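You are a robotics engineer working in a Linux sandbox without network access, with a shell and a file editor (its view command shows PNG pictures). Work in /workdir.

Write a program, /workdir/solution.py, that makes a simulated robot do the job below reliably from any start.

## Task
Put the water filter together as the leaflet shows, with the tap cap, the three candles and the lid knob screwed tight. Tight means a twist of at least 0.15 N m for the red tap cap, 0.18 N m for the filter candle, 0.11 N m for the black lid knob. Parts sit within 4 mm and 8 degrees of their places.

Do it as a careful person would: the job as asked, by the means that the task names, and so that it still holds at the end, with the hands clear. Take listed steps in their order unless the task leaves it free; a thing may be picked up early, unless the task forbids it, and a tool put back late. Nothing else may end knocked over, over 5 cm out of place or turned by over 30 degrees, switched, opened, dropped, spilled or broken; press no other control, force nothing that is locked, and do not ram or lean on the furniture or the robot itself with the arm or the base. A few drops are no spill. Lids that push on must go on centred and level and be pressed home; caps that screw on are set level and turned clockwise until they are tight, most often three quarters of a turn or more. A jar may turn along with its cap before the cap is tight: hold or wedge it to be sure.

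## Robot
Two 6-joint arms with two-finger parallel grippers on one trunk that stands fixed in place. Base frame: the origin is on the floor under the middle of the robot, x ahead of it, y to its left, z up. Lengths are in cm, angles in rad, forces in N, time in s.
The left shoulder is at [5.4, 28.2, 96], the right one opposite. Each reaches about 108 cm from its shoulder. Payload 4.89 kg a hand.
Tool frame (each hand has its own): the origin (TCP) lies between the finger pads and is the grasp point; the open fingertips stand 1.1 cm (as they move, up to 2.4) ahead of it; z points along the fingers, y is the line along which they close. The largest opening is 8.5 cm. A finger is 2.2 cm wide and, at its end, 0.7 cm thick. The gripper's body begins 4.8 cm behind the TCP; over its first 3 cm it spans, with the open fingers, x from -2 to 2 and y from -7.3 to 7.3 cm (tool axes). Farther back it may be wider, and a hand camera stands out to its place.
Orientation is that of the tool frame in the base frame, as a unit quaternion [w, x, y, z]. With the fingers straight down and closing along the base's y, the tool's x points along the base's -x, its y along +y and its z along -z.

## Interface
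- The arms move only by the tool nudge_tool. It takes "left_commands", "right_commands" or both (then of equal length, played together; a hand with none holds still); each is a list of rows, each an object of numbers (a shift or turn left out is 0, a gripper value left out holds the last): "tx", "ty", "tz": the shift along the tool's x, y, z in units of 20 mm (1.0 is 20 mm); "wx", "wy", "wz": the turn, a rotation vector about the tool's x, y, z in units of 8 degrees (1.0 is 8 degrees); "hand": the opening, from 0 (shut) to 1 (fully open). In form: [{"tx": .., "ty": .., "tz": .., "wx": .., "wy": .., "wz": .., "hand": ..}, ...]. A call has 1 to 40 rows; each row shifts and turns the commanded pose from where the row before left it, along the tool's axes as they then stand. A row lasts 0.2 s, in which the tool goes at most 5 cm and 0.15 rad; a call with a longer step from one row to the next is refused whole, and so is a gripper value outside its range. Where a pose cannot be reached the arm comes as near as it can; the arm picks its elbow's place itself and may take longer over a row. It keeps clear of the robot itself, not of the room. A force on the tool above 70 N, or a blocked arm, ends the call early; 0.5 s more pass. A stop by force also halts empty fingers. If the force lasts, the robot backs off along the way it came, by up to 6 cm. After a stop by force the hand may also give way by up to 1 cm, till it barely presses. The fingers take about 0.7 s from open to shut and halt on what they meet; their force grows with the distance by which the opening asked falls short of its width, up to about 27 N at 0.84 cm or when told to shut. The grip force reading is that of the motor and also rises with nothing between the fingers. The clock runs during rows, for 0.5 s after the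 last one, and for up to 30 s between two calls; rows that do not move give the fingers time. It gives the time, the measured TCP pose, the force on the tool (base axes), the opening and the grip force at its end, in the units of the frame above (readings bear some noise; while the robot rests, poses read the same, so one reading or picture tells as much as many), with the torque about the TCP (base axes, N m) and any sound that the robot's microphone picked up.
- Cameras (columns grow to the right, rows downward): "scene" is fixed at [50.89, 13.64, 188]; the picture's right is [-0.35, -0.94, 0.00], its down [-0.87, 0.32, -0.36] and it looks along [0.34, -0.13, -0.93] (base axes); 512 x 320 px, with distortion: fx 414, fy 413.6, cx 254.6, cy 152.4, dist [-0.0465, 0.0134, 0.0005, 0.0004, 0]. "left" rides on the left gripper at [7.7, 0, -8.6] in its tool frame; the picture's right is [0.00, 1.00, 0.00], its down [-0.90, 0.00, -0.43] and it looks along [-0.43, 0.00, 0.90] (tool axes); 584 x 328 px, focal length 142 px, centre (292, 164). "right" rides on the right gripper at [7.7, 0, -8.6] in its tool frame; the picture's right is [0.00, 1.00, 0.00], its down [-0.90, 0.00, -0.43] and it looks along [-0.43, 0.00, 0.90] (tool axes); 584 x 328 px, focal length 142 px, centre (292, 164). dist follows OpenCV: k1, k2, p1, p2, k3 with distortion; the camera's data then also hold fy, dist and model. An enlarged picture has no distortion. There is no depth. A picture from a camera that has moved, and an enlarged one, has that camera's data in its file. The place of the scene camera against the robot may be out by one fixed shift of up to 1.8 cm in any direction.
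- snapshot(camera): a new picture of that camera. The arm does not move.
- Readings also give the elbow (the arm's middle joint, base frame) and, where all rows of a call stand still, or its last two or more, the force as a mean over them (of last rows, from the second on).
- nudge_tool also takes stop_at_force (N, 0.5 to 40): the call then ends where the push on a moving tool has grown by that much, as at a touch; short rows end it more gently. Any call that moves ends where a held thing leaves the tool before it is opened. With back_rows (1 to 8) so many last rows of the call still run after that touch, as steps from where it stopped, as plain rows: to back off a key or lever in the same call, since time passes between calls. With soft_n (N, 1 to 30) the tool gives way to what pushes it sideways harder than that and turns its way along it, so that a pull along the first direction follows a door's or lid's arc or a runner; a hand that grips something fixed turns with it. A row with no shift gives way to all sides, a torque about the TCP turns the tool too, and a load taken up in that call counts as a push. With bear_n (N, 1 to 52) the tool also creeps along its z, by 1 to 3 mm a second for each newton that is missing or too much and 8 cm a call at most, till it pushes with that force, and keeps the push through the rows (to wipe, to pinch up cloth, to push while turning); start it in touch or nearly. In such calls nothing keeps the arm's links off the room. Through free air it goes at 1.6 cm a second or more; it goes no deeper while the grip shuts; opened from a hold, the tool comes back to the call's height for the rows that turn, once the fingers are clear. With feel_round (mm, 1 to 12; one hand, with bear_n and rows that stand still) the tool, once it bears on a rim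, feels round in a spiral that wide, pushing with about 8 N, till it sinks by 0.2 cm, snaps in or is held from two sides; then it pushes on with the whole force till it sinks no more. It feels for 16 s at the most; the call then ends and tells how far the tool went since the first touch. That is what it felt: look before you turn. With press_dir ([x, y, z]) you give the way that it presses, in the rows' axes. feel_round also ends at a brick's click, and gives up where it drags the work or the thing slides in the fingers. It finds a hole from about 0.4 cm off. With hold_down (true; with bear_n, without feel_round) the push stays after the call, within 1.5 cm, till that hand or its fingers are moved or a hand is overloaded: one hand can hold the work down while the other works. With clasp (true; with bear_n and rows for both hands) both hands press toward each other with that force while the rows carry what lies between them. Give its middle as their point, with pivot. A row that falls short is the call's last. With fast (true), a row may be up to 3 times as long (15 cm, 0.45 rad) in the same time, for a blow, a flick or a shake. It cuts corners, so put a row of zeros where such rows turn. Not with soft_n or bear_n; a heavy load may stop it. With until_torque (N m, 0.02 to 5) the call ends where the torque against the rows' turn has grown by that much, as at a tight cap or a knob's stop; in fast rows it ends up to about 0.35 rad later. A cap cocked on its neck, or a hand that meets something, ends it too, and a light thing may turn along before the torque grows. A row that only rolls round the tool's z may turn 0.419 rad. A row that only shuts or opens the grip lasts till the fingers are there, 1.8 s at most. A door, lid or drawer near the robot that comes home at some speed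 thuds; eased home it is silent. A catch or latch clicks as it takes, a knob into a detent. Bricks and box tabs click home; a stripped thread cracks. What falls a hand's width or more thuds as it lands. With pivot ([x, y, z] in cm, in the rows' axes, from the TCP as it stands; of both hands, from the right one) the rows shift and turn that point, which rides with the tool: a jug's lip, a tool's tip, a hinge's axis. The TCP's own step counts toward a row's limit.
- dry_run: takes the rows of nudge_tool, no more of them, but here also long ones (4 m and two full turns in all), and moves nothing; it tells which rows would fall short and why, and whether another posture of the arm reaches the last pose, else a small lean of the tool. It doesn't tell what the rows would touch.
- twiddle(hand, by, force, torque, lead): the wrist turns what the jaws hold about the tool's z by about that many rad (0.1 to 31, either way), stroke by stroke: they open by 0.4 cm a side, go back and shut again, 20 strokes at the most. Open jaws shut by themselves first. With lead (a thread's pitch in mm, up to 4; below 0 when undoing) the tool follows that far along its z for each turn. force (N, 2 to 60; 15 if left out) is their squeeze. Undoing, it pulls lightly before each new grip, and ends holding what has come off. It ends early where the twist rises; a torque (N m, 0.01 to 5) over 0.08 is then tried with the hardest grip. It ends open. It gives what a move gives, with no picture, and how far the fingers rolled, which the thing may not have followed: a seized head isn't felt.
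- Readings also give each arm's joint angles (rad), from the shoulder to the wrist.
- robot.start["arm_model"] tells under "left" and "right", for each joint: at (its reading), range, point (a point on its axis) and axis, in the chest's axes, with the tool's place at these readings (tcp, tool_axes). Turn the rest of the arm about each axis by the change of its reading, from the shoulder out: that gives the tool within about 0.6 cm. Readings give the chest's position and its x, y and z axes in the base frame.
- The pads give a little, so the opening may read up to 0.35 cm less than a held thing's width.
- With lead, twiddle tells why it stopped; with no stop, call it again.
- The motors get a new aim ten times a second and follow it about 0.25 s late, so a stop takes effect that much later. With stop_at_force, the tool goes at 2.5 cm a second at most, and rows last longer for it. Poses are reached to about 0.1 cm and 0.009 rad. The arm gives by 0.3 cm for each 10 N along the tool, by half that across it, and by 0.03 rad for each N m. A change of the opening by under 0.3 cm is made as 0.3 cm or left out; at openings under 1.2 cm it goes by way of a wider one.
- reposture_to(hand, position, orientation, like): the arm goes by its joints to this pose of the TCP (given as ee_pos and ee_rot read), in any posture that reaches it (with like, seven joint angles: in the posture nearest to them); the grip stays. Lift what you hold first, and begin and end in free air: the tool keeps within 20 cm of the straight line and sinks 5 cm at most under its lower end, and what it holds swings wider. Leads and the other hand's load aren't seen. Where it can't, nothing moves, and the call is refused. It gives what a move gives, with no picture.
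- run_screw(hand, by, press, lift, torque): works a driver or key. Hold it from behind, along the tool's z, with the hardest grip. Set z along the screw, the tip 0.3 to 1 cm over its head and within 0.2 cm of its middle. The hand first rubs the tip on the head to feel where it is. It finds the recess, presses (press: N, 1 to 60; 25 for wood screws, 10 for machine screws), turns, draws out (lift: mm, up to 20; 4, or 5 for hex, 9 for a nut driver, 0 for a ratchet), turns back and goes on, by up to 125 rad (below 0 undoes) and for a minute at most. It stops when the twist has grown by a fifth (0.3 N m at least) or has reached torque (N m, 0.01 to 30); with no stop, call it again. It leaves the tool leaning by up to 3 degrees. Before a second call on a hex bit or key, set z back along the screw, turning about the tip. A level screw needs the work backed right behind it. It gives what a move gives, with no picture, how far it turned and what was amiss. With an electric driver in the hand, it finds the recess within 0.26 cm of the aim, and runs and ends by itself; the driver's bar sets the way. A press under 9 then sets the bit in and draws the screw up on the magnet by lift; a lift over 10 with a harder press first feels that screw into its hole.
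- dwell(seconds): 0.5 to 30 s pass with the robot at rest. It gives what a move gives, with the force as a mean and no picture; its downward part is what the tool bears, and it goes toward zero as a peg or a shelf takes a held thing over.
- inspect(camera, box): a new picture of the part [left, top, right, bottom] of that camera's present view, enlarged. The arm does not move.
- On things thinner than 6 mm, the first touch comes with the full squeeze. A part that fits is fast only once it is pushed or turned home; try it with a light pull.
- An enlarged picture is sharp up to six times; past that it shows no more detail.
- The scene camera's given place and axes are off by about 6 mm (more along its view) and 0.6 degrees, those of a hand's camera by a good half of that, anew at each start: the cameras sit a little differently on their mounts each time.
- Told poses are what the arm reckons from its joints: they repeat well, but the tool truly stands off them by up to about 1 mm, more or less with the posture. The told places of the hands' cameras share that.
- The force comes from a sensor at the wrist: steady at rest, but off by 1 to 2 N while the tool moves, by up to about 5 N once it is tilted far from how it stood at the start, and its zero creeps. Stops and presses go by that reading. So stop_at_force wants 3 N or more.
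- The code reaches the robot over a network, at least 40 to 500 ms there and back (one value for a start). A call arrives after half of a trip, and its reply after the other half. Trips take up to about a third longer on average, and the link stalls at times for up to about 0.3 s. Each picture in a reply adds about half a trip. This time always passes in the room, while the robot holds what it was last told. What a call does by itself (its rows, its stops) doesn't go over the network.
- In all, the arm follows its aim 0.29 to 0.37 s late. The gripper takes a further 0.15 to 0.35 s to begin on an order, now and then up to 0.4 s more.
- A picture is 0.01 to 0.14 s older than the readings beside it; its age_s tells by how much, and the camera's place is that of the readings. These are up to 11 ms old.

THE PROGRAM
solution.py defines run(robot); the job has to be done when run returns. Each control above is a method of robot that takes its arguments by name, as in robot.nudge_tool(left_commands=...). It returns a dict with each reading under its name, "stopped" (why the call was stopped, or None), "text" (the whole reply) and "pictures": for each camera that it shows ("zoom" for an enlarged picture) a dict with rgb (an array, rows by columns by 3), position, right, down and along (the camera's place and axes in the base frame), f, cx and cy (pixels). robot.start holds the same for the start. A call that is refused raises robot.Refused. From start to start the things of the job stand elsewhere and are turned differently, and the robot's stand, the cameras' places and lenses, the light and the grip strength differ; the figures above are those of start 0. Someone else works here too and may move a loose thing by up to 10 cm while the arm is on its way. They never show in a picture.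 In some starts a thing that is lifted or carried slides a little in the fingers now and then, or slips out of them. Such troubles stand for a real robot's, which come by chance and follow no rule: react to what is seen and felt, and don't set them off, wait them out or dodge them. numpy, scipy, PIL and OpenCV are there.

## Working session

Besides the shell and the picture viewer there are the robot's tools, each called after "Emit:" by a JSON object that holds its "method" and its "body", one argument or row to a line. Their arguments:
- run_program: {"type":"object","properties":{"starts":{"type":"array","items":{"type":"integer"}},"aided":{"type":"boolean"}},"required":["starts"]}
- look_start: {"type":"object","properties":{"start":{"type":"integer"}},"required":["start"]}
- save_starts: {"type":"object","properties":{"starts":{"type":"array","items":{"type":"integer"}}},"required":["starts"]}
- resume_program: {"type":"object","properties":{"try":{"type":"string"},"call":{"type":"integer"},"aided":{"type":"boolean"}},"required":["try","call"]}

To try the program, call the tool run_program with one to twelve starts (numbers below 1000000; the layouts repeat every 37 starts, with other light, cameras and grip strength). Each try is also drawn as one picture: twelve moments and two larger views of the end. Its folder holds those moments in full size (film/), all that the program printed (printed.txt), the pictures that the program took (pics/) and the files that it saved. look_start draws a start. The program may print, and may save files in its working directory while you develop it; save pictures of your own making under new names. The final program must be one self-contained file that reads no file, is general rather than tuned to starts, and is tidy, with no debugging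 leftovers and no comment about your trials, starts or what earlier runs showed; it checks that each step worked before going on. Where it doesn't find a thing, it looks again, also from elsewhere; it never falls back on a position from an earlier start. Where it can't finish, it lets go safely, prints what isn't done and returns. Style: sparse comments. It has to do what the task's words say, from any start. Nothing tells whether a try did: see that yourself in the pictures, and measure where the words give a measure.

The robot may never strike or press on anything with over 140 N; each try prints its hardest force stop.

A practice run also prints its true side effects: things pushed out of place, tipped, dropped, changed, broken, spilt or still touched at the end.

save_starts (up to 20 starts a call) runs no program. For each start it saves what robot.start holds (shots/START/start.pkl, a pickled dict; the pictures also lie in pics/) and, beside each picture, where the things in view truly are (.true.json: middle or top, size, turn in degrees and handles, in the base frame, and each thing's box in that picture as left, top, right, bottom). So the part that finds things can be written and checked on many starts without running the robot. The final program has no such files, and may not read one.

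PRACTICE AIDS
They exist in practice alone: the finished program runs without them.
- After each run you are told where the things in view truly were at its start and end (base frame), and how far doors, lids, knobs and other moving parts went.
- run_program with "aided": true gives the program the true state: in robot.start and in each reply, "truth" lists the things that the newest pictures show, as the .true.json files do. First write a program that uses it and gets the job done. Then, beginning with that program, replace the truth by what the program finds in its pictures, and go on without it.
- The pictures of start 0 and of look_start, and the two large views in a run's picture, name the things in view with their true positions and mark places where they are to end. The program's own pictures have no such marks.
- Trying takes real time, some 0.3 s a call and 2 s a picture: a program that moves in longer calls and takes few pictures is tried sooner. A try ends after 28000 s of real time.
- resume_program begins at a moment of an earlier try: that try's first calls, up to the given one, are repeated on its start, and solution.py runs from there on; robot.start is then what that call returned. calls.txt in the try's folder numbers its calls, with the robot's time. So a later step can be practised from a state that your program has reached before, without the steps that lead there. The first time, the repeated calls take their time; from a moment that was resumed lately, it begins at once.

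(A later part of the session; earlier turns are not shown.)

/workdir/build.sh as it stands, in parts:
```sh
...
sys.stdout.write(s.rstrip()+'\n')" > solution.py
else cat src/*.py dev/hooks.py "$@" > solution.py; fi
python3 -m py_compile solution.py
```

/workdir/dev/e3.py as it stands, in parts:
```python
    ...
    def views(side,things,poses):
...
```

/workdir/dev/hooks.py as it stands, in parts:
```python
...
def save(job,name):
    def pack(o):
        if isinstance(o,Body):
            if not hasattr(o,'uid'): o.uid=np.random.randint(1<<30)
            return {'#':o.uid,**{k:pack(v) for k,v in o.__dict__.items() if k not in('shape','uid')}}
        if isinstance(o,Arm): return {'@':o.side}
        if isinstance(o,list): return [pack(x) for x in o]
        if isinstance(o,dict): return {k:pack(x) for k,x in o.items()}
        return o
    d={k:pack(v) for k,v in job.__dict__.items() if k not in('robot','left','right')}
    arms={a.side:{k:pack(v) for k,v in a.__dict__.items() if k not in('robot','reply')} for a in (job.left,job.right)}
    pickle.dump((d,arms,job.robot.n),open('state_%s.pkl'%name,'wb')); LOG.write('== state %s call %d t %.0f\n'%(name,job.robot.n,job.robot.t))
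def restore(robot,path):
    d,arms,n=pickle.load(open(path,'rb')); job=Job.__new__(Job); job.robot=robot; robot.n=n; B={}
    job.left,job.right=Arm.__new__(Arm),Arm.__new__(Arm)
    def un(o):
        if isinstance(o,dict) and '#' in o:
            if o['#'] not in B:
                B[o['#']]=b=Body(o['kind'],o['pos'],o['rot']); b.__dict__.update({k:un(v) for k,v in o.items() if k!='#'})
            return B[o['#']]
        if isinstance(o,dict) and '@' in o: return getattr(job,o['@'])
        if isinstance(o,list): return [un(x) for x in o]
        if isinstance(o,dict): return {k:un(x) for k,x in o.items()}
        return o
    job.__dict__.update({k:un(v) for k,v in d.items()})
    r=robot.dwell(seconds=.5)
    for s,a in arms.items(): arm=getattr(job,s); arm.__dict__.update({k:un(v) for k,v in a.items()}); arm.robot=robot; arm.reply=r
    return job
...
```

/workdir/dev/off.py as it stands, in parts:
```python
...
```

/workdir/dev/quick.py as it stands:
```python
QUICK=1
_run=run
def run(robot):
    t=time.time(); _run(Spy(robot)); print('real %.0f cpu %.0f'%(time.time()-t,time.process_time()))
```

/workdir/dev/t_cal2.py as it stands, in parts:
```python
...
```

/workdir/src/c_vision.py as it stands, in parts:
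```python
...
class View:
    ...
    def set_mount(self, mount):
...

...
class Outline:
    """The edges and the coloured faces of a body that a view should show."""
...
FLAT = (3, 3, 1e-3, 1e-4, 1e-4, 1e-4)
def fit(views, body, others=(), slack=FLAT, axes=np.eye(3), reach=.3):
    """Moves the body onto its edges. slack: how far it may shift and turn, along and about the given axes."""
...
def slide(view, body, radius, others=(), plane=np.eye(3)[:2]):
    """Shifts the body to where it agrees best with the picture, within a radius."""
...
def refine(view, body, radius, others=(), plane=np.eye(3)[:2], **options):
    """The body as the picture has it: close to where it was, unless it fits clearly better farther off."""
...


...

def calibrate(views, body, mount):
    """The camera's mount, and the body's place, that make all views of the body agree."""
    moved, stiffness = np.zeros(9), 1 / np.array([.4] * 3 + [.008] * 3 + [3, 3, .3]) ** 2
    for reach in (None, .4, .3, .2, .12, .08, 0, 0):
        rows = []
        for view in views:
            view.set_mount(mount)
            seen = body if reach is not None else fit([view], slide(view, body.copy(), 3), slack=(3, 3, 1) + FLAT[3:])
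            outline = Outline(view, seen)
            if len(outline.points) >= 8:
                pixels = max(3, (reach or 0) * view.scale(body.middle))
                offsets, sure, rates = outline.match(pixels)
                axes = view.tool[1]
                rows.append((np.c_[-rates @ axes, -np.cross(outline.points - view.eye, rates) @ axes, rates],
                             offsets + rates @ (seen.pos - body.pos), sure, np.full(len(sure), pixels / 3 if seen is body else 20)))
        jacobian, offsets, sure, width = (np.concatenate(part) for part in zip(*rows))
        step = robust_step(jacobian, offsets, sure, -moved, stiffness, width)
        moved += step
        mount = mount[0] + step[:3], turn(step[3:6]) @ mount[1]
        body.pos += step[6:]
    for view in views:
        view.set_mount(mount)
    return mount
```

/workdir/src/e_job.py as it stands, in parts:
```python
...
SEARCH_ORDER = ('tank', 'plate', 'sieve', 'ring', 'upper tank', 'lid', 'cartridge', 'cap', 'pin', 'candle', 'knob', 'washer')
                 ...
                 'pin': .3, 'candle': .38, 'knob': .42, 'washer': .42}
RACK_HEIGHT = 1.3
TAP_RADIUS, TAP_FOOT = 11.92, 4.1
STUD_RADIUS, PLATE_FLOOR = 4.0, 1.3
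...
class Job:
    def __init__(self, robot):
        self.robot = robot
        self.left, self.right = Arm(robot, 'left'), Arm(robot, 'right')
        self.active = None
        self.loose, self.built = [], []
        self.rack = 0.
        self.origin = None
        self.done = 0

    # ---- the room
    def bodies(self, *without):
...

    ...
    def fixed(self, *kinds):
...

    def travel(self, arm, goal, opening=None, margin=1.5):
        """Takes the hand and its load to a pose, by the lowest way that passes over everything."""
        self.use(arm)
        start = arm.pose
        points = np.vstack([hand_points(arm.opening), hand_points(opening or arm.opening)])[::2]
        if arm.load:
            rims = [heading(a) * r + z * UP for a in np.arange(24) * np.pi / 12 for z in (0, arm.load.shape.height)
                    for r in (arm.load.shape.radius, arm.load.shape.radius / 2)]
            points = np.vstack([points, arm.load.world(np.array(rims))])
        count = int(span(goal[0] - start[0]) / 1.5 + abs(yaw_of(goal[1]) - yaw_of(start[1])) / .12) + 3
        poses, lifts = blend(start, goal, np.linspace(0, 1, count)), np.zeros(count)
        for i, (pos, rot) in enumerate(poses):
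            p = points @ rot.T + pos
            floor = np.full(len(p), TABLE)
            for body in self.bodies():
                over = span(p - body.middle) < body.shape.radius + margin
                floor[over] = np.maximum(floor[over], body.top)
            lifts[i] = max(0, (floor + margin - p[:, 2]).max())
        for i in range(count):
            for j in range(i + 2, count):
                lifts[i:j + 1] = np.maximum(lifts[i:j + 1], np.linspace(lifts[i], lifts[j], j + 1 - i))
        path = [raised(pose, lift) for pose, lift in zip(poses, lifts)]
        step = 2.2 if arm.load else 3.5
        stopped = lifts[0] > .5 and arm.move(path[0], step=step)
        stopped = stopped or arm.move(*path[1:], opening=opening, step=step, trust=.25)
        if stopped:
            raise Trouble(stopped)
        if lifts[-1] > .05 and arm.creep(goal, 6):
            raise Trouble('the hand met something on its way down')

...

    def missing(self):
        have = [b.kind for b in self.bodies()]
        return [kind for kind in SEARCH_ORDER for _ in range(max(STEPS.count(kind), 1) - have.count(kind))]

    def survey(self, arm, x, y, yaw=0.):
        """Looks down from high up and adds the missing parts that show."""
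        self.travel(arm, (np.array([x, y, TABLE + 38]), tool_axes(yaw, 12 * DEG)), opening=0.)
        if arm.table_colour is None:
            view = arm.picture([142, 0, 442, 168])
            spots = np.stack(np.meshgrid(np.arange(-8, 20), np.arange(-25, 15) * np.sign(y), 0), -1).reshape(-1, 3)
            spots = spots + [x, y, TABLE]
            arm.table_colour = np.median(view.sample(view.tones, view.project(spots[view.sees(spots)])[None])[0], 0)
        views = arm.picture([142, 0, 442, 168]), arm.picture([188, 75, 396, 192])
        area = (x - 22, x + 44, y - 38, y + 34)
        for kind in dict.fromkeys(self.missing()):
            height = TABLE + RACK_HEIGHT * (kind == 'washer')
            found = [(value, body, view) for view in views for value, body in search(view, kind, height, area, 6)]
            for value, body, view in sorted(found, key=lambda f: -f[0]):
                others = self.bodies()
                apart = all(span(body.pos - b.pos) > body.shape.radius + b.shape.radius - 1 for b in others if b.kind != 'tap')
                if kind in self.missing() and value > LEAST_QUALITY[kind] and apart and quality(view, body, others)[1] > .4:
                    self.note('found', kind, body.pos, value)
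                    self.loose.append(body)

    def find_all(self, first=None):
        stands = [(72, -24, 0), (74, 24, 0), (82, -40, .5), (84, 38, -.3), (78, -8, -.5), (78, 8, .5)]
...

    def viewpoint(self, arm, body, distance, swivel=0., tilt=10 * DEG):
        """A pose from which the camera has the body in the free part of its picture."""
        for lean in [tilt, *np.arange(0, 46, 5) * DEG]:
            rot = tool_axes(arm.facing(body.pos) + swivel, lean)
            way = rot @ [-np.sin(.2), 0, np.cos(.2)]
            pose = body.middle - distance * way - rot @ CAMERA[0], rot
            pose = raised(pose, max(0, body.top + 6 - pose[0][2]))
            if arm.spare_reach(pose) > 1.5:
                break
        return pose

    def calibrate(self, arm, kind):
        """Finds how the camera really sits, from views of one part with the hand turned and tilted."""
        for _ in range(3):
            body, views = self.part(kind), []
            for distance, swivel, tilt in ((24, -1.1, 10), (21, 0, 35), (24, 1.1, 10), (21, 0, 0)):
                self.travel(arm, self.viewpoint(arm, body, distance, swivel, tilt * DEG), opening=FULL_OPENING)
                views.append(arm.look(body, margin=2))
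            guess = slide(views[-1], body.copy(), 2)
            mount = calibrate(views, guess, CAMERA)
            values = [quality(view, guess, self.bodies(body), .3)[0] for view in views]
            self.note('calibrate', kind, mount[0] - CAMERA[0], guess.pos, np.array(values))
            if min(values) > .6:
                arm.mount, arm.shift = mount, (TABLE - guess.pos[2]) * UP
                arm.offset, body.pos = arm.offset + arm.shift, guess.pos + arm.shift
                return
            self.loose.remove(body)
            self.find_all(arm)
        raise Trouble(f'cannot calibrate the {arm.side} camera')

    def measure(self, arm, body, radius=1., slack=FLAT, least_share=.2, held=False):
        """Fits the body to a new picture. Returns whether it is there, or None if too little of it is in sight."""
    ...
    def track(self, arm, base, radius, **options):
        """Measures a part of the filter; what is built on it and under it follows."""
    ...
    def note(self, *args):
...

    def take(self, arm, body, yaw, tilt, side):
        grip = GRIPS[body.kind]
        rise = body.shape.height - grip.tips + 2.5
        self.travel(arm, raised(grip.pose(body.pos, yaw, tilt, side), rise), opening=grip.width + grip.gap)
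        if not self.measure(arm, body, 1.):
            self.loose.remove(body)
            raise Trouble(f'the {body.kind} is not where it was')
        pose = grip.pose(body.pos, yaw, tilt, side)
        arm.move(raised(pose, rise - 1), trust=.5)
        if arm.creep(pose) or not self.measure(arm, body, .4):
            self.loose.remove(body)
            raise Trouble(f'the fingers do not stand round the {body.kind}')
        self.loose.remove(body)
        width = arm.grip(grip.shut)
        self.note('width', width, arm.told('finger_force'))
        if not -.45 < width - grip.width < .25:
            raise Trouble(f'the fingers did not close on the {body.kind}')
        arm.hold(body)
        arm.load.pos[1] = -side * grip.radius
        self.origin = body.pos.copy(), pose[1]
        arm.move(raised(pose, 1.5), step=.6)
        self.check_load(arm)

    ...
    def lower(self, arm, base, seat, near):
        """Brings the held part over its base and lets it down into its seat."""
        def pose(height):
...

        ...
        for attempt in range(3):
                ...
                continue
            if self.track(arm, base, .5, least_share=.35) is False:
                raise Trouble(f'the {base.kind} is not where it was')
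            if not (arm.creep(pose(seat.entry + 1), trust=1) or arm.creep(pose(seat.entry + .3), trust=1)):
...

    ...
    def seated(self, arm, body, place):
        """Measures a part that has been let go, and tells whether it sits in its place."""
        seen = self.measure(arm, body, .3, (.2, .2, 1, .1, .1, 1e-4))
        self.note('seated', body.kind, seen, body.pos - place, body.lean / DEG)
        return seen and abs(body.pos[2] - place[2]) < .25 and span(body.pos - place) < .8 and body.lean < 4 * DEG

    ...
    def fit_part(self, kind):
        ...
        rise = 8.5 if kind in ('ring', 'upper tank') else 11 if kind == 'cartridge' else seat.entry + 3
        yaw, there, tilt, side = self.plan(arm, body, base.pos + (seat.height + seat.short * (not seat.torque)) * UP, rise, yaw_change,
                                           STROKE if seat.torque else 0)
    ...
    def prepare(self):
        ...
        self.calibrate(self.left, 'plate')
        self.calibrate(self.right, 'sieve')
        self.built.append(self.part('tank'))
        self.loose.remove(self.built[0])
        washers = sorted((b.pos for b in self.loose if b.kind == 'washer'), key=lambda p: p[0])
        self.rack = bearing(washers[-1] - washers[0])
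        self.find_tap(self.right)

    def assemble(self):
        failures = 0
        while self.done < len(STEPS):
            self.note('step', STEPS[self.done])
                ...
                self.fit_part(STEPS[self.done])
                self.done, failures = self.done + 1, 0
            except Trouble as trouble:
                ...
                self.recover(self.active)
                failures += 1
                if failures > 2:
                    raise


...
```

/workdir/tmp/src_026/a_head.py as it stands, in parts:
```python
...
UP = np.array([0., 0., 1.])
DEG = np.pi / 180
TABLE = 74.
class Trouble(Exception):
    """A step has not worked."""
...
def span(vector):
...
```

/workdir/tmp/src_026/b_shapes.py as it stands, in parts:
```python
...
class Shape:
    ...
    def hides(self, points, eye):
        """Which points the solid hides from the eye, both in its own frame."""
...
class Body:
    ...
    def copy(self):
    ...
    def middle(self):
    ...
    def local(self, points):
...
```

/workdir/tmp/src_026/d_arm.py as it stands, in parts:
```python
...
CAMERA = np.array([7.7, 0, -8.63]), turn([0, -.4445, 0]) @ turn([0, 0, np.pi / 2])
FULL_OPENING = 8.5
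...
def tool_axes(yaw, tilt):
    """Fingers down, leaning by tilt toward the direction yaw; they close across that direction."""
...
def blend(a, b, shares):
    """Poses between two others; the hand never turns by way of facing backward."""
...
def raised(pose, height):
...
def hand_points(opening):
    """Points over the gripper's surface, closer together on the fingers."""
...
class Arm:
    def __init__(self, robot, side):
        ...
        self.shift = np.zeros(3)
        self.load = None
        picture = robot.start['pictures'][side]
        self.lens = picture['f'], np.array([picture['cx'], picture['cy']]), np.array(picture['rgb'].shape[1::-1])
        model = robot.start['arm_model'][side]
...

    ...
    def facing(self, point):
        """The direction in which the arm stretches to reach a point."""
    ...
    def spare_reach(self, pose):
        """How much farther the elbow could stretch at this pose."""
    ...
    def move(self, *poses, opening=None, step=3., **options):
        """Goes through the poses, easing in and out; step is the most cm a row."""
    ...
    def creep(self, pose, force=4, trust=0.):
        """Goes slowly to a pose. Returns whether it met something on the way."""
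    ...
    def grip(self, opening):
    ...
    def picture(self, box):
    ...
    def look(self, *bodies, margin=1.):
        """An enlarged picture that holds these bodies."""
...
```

```bash
cd /workdir && echo $PYTHONPATH; python3 dev/t_cal2.py
```

```text
runs/027_start14 plate [ 0.052 -0.273 -0.085] [-0.048 -0.177 -0.041] [93.809 19.174 73.996] [0.894 0.863 0.869 0.882]
runs/027_start14 sieve [ 0.126  0.296 -0.042] [0.112 0.11  0.257] [ 91.386 -23.297  73.976] [0.911 0.857 0.924 0.928]
runs/027_start2 plate [ 0.368 -0.281  0.205] [ 0.136 -0.371 -0.01 ] [93.542 18.458 73.987] [0.849 0.803 0.85  0.855]
runs/027_start2 sieve [-0.382 -0.162 -0.069] [0.077 0.153 0.277] [ 94.628 -23.467  73.998] [0.937 0.876 0.933 0.939]
runs/027_start3 plate [ 0.247  0.042 -0.557] [ 0.19  -0.     0.083] [89.925 18.446 73.98 ] [0.858 0.873 0.863 0.877]
runs/027_start3 sieve [-0.206 -0.045  0.162] [0.293 0.102 0.023] [ 91.934 -21.65   73.953] [0.904 0.845 0.905 0.923]
runs/027_start4 plate [ 0.382  0.188 -0.419] [-0.116 -0.412  0.011] [93.323 17.951 73.991] [0.873 0.856 0.891 0.897]
runs/027_start4 sieve [ 0.282 -0.238 -0.437] [-0.076  0.185 -0.05 ] [ 95.104 -23.093  73.904] [0.923 0.905 0.926 0.941]
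runs/027_start5 plate [-0.218  0.056  0.236] [ 0.077 -0.043 -0.018] [97.805 16.582 73.981] [0.885 0.859 0.854 0.901]
runs/027_start5 sieve [-0.009  0.24   0.357] [ 0.276 -0.089 -0.361] [ 94.807 -21.589  74.047] [0.914 0.869 0.936 0.945]
runs/027_start6 plate [ 0.014 -0.228  0.038] [-0.061 -0.191 -0.083] [91.017 17.615 74.093] [0.897 0.858 0.86  0.894]
runs/027_start6 sieve [-0.171  0.21  -0.101] [-0.261  0.048 -0.281] [ 96.699 -23.706  74.015] [0.889 0.855 0.906 0.918]
runs/027_start7 plate [ 0.455 -0.07   0.09 ] [ 0.099 -0.168 -0.183] [94.651 17.878 73.862] [0.905 0.844 0.888 0.872]
runs/027_start7 sieve [-0.197 -0.     0.668] [-0.067  0.018  0.263] [ 96.503 -24.262  74.12 ] [0.899 0.85  0.92  0.919]
runs/027_start8 plate [-0.166  0.124  0.311] [-0.388 -0.032 -0.011] [100.093  17.056  74.044] [0.907 0.869 0.222 0.892]
runs/027_start8 sieve [ 0.661 -0.403 -0.476] [-0.093  0.316 -0.153] [ 93.566 -22.179  73.937] [0.913 0.868 0.911 0.906]
```

```bash
cd /workdir && fs=$(ls runs/027_start8/pics/*zoom.png | sed -n 7,10p); python3 tmp/mont.py tmp/m.png 2 .8 $fs; for f in $fs; do cat ${f%png}json; echo; done; cat runs/027_start8/printed.txt;  sed -n 10,22p runs/027_start8/calls.txt
```

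```text
{"position": [94.78, 31.61, 93.58], "right": [0.941, 0.3385, -0.0006], "down": [0.1936, -0.5365, 0.8214], "along": [0.2777, -0.773, -0.5704], "f": 380.0, "cx": 297.3, "cy": 304.0, "age_s": 0.038}
{"position": [85.13, 18.62, 90.04], "right": [0.1229, 0.9924, -0.0011], "down": [0.4875, -0.0593, 0.871], "along": [0.8644, -0.1075, -0.4911], "f": 326.3, "cx": 297.7, "cy": 307.1, "age_s": 0.022}
{"position": [88.79, 0.25, 88.78], "right": [-0.825, 0.565, -0.0017], "down": [0.1888, 0.2786, 0.9417], "along": [0.5325, 0.7767, -0.3366], "f": 424.6, "cx": 298.0, "cy": 330.9, "age_s": 0.041}
{"position": [89.33, 18.06, 93.51], "right": [0.127, 0.9919, -0.0034], "down": [0.6985, -0.087, 0.7102], "along": [0.7043, -0.0926, -0.7039], "f": 311.6, "cx": 296.4, "cy": 284.3, "age_s": 0.043}
Stopped: cannot calibrate the right camera. Not done: pin, cap, cartridge, plate, washer, washer, washer, candle, candle, candle, ring, upper tank, sieve, lid, knob.
real 118 cpu 21
10 24.2 s inspect
11 24.3 s inspect
12 32.2 s nudge_tool
13 32.3 s inspect
14 35.7 s nudge_tool
15 35.8 s inspect
16 39.3 s nudge_tool
17 40.4 s nudge_tool
18 40.4 s inspect
19 44.4 s nudge_tool
20 44.5 s inspect
21 49.3 s nudge_tool
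22 53.5 s nudge_tool
```

View /workdir/tmp/m.png

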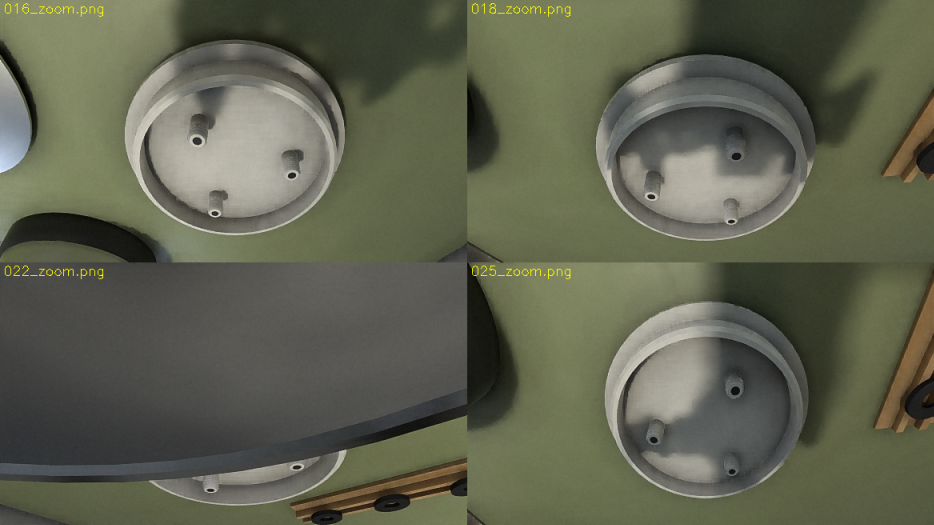

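```bash
cd /workdir && python3 - <<'EOF'
p='src/c_vision.py'; s=open(p).read()
s=s.replace("def calibrate(views, body, mount):","def calibrate(views, body, others, mount):")
s=s.replace("""fit([view], slide(view, body.copy(), 3), slack=(3, 3, 1) + FLAT[3:])
            outline = Outline(view, seen)""","""fit([view], slide(view, body.copy(), 3, others), others, (3, 3, 1) + FLAT[3:])
            outline = Outline(view, seen, others)""")
open(p,'w').write(s)

p='src/e_job.py'; s=open(p).read()
def rep(a,b,new):
    global s
    i=s.index(a); j=s.index(b,i); s=s[:i]+new+s[j:]
def sub(a,b):
    global s
    assert a in s, a
    s=s.replace(a,b)
sub('''    def travel(self, arm, goal''','''    def lift(self, points, pose, margin):
        """How far the hand has to rise from a pose for its points to stand clear over everything."""
        points = points @ pose[1].T + pose[0]
        floor = np.full(len(points), TABLE)
        for body in self.bodies():
            over = span(points - body.middle) < body.shape.radius + margin
            floor[over] = np.maximum(floor[over], body.top)
        return max(0, (floor + margin - points[:, 2]).max())

    def travel(self, arm, goal''')
rep("        poses, lifts = blend(start","        for i in range(count):\n            for j","""        poses = blend(start, goal, np.linspace(0, 1, count))
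        lifts = np.array([self.lift(points, pose, margin) for pose in poses])
""")
rep("    def viewpoint(","    def calibrate(",'''    def viewpoint(self, arm, body, distance, swivel=0., tilt=10 * DEG):
        """A pose from which the camera has the body in the free part of its picture."""
        points = hand_points(FULL_OPENING)
        screens = self.bodies(body) if body in self.loose else []
        for share in (1, .8, .6, .3, 0):
            for lean in [tilt, *np.arange(0, 46, 5) * DEG]:
                rot = tool_axes(arm.facing(body.pos) + share * swivel, lean)
                pose = body.middle - distance * rot @ [-np.sin(.2), 0, np.cos(.2)] - rot @ CAMERA[0], rot
                pose = raised(pose, max(body.top + 6 - pose[0][2], self.lift(points, pose, 3)))
                eye = pose[0] + rot @ CAMERA[0]
                if arm.spare_reach(pose) > 1.5 and not any(
                        b.shape.hides(b.local(body.middle[None]), b.local(eye))[0] for b in screens if not b.shape.glass):
                    return pose
        return pose

''')
sub("""            guess = slide(views[-1], body.copy(), 2)
            mount = calibrate(views, guess, CAMERA)
""","""            guess = body.copy()
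            mount = calibrate(views, guess, self.bodies(body), CAMERA)
""")
sub('''    def missing(self):
        have = [b.kind for b in self.bodies()]
        return [kind for kind in SEARCH_ORDER for''','''    def missing(self):
        have = [b.kind for b in self.bodies()]
        return [kind for kind in SEARCH_ORDER for''')
sub("""        self.calibrate(self.right, 'sieve')
""","""        self.calibrate(self.right, 'sieve')
        for arm in (self.right, self.left):
            for body in self.loose:
                if body in arm.found:
                    arm.found[body].set_mount(arm.mount)
                    fit([arm.found[body]], slide(arm.found[body], body, 1.2))
                    self.note('again', body.kind, body.pos)
            arm.found = {}
""")
sub("""                    self.loose.append(body)
""","""                    self.loose.append(body)
                    arm.found[body] = view
""")
sub("""        rise = body.shape.height - grip.tips + 2.5
        self.travel(arm, raised(grip.pose(body.pos, yaw, tilt, side), rise), opening=grip.width + grip.gap)
        if not self.measure(arm, body, 1.):
            self.loose.remove(body)
            raise Trouble(f'the {body.kind} is not where it was')
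        pose = grip.pose(body.pos, yaw, tilt, side)
        arm.move(raised(pose, rise - 1), trust=.5)
""","""        around = [b for b in self.loose if span(b.pos - body.pos) < 14 + b.shape.radius + body.shape.radius and b is not body]
        rise = body.shape.height - grip.tips + 2.5
        high = max([rise] + [b.top + 1.5 - body.pos[2] - grip.tips for b in around])
        self.travel(arm, raised(grip.pose(body.pos, yaw, tilt, side), high), opening=grip.width + grip.gap)
        if not self.failures:
            self.check_around(arm, body, around)
        if not self.measure(arm, body, 1.):
            self.loose.remove(body)
            raise Trouble(f'the {body.kind} is not where it was')
        pose = grip.pose(body.pos, yaw, tilt, side)
        if high > rise + .5 and arm.creep(raised(pose, rise), 5):
            raise Trouble('the hand met something on its way down')
        arm.move(raised(pose, rise - 1), trust=.5)
""")
sub('''    def take(self, arm''','''    def check_around(self, arm, body, around):
        """Makes sure that the parts round a body still stand where they did."""
        if not around:
            return
        view = arm.look(body, margin=12)
        for other in around:
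            _, value, share = refine(view, other, .6, self.bodies(other))
            self.note('around', other.kind, value, share)
            if share > .7 and value < .25:
                self.loose.remove(other)
                raise Trouble(f'the {other.kind} is not where it was')

    def take(self, arm''')
sub("""            if self.track(arm, base, .5, least_share=.35) is False:
""","""            if all(self.track(arm, b, .5, least_share=.35) is False for b in [base] + self.fixed(CARRIERS.get(base.kind))):
""")
sub("RACK_HEIGHT = 1.3\n","CARRIERS = {'stud': 'plate', 'tap': 'tank'}\nRACK_HEIGHT = 1.3\n")
sub("""        seen = self.measure(arm, body, .3, (.2, .2, 1, .1, .1, 1e-4))
""","""        lean = .1 if body.shape.radius > 2 else 1e-4
        seen = self.measure(arm, body, .3, (.2, .2, 1, lean, lean, 1e-4))
""")
sub("(seat.height + seat.short * (not seat.torque)) * UP","(seat.height + (0 if seat.torque else seat.short + .4)) * UP")
sub("""        failures = 0
        while""","""        while""")
sub("self.done, failures = self.done + 1, 0","self.done, self.failures = self.done + 1, 0")
sub("""                failures += 1
                if failures > 2:""","""                self.failures += 1
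                if self.failures > 2:""")
sub("        self.done = 0\n","        self.done = self.failures = 0\n")
open(p,'w').write(s)
p='src/d_arm.py'; s=open(p).read()
sub("        self.load = None\n","        self.load = None\n        self.found = {}\n")
open(p,'w').write(s)
p='dev/hooks.py'; s=open(p).read()
sub("if k not in('robot','reply')}","if k not in('robot','reply','found')}")
sub("arm.robot=robot;","arm.found={}; arm.robot=robot;")
open(p,'w').write(s)
EOF
./build.sh dev/quick.py
```

```text
(no output)
```

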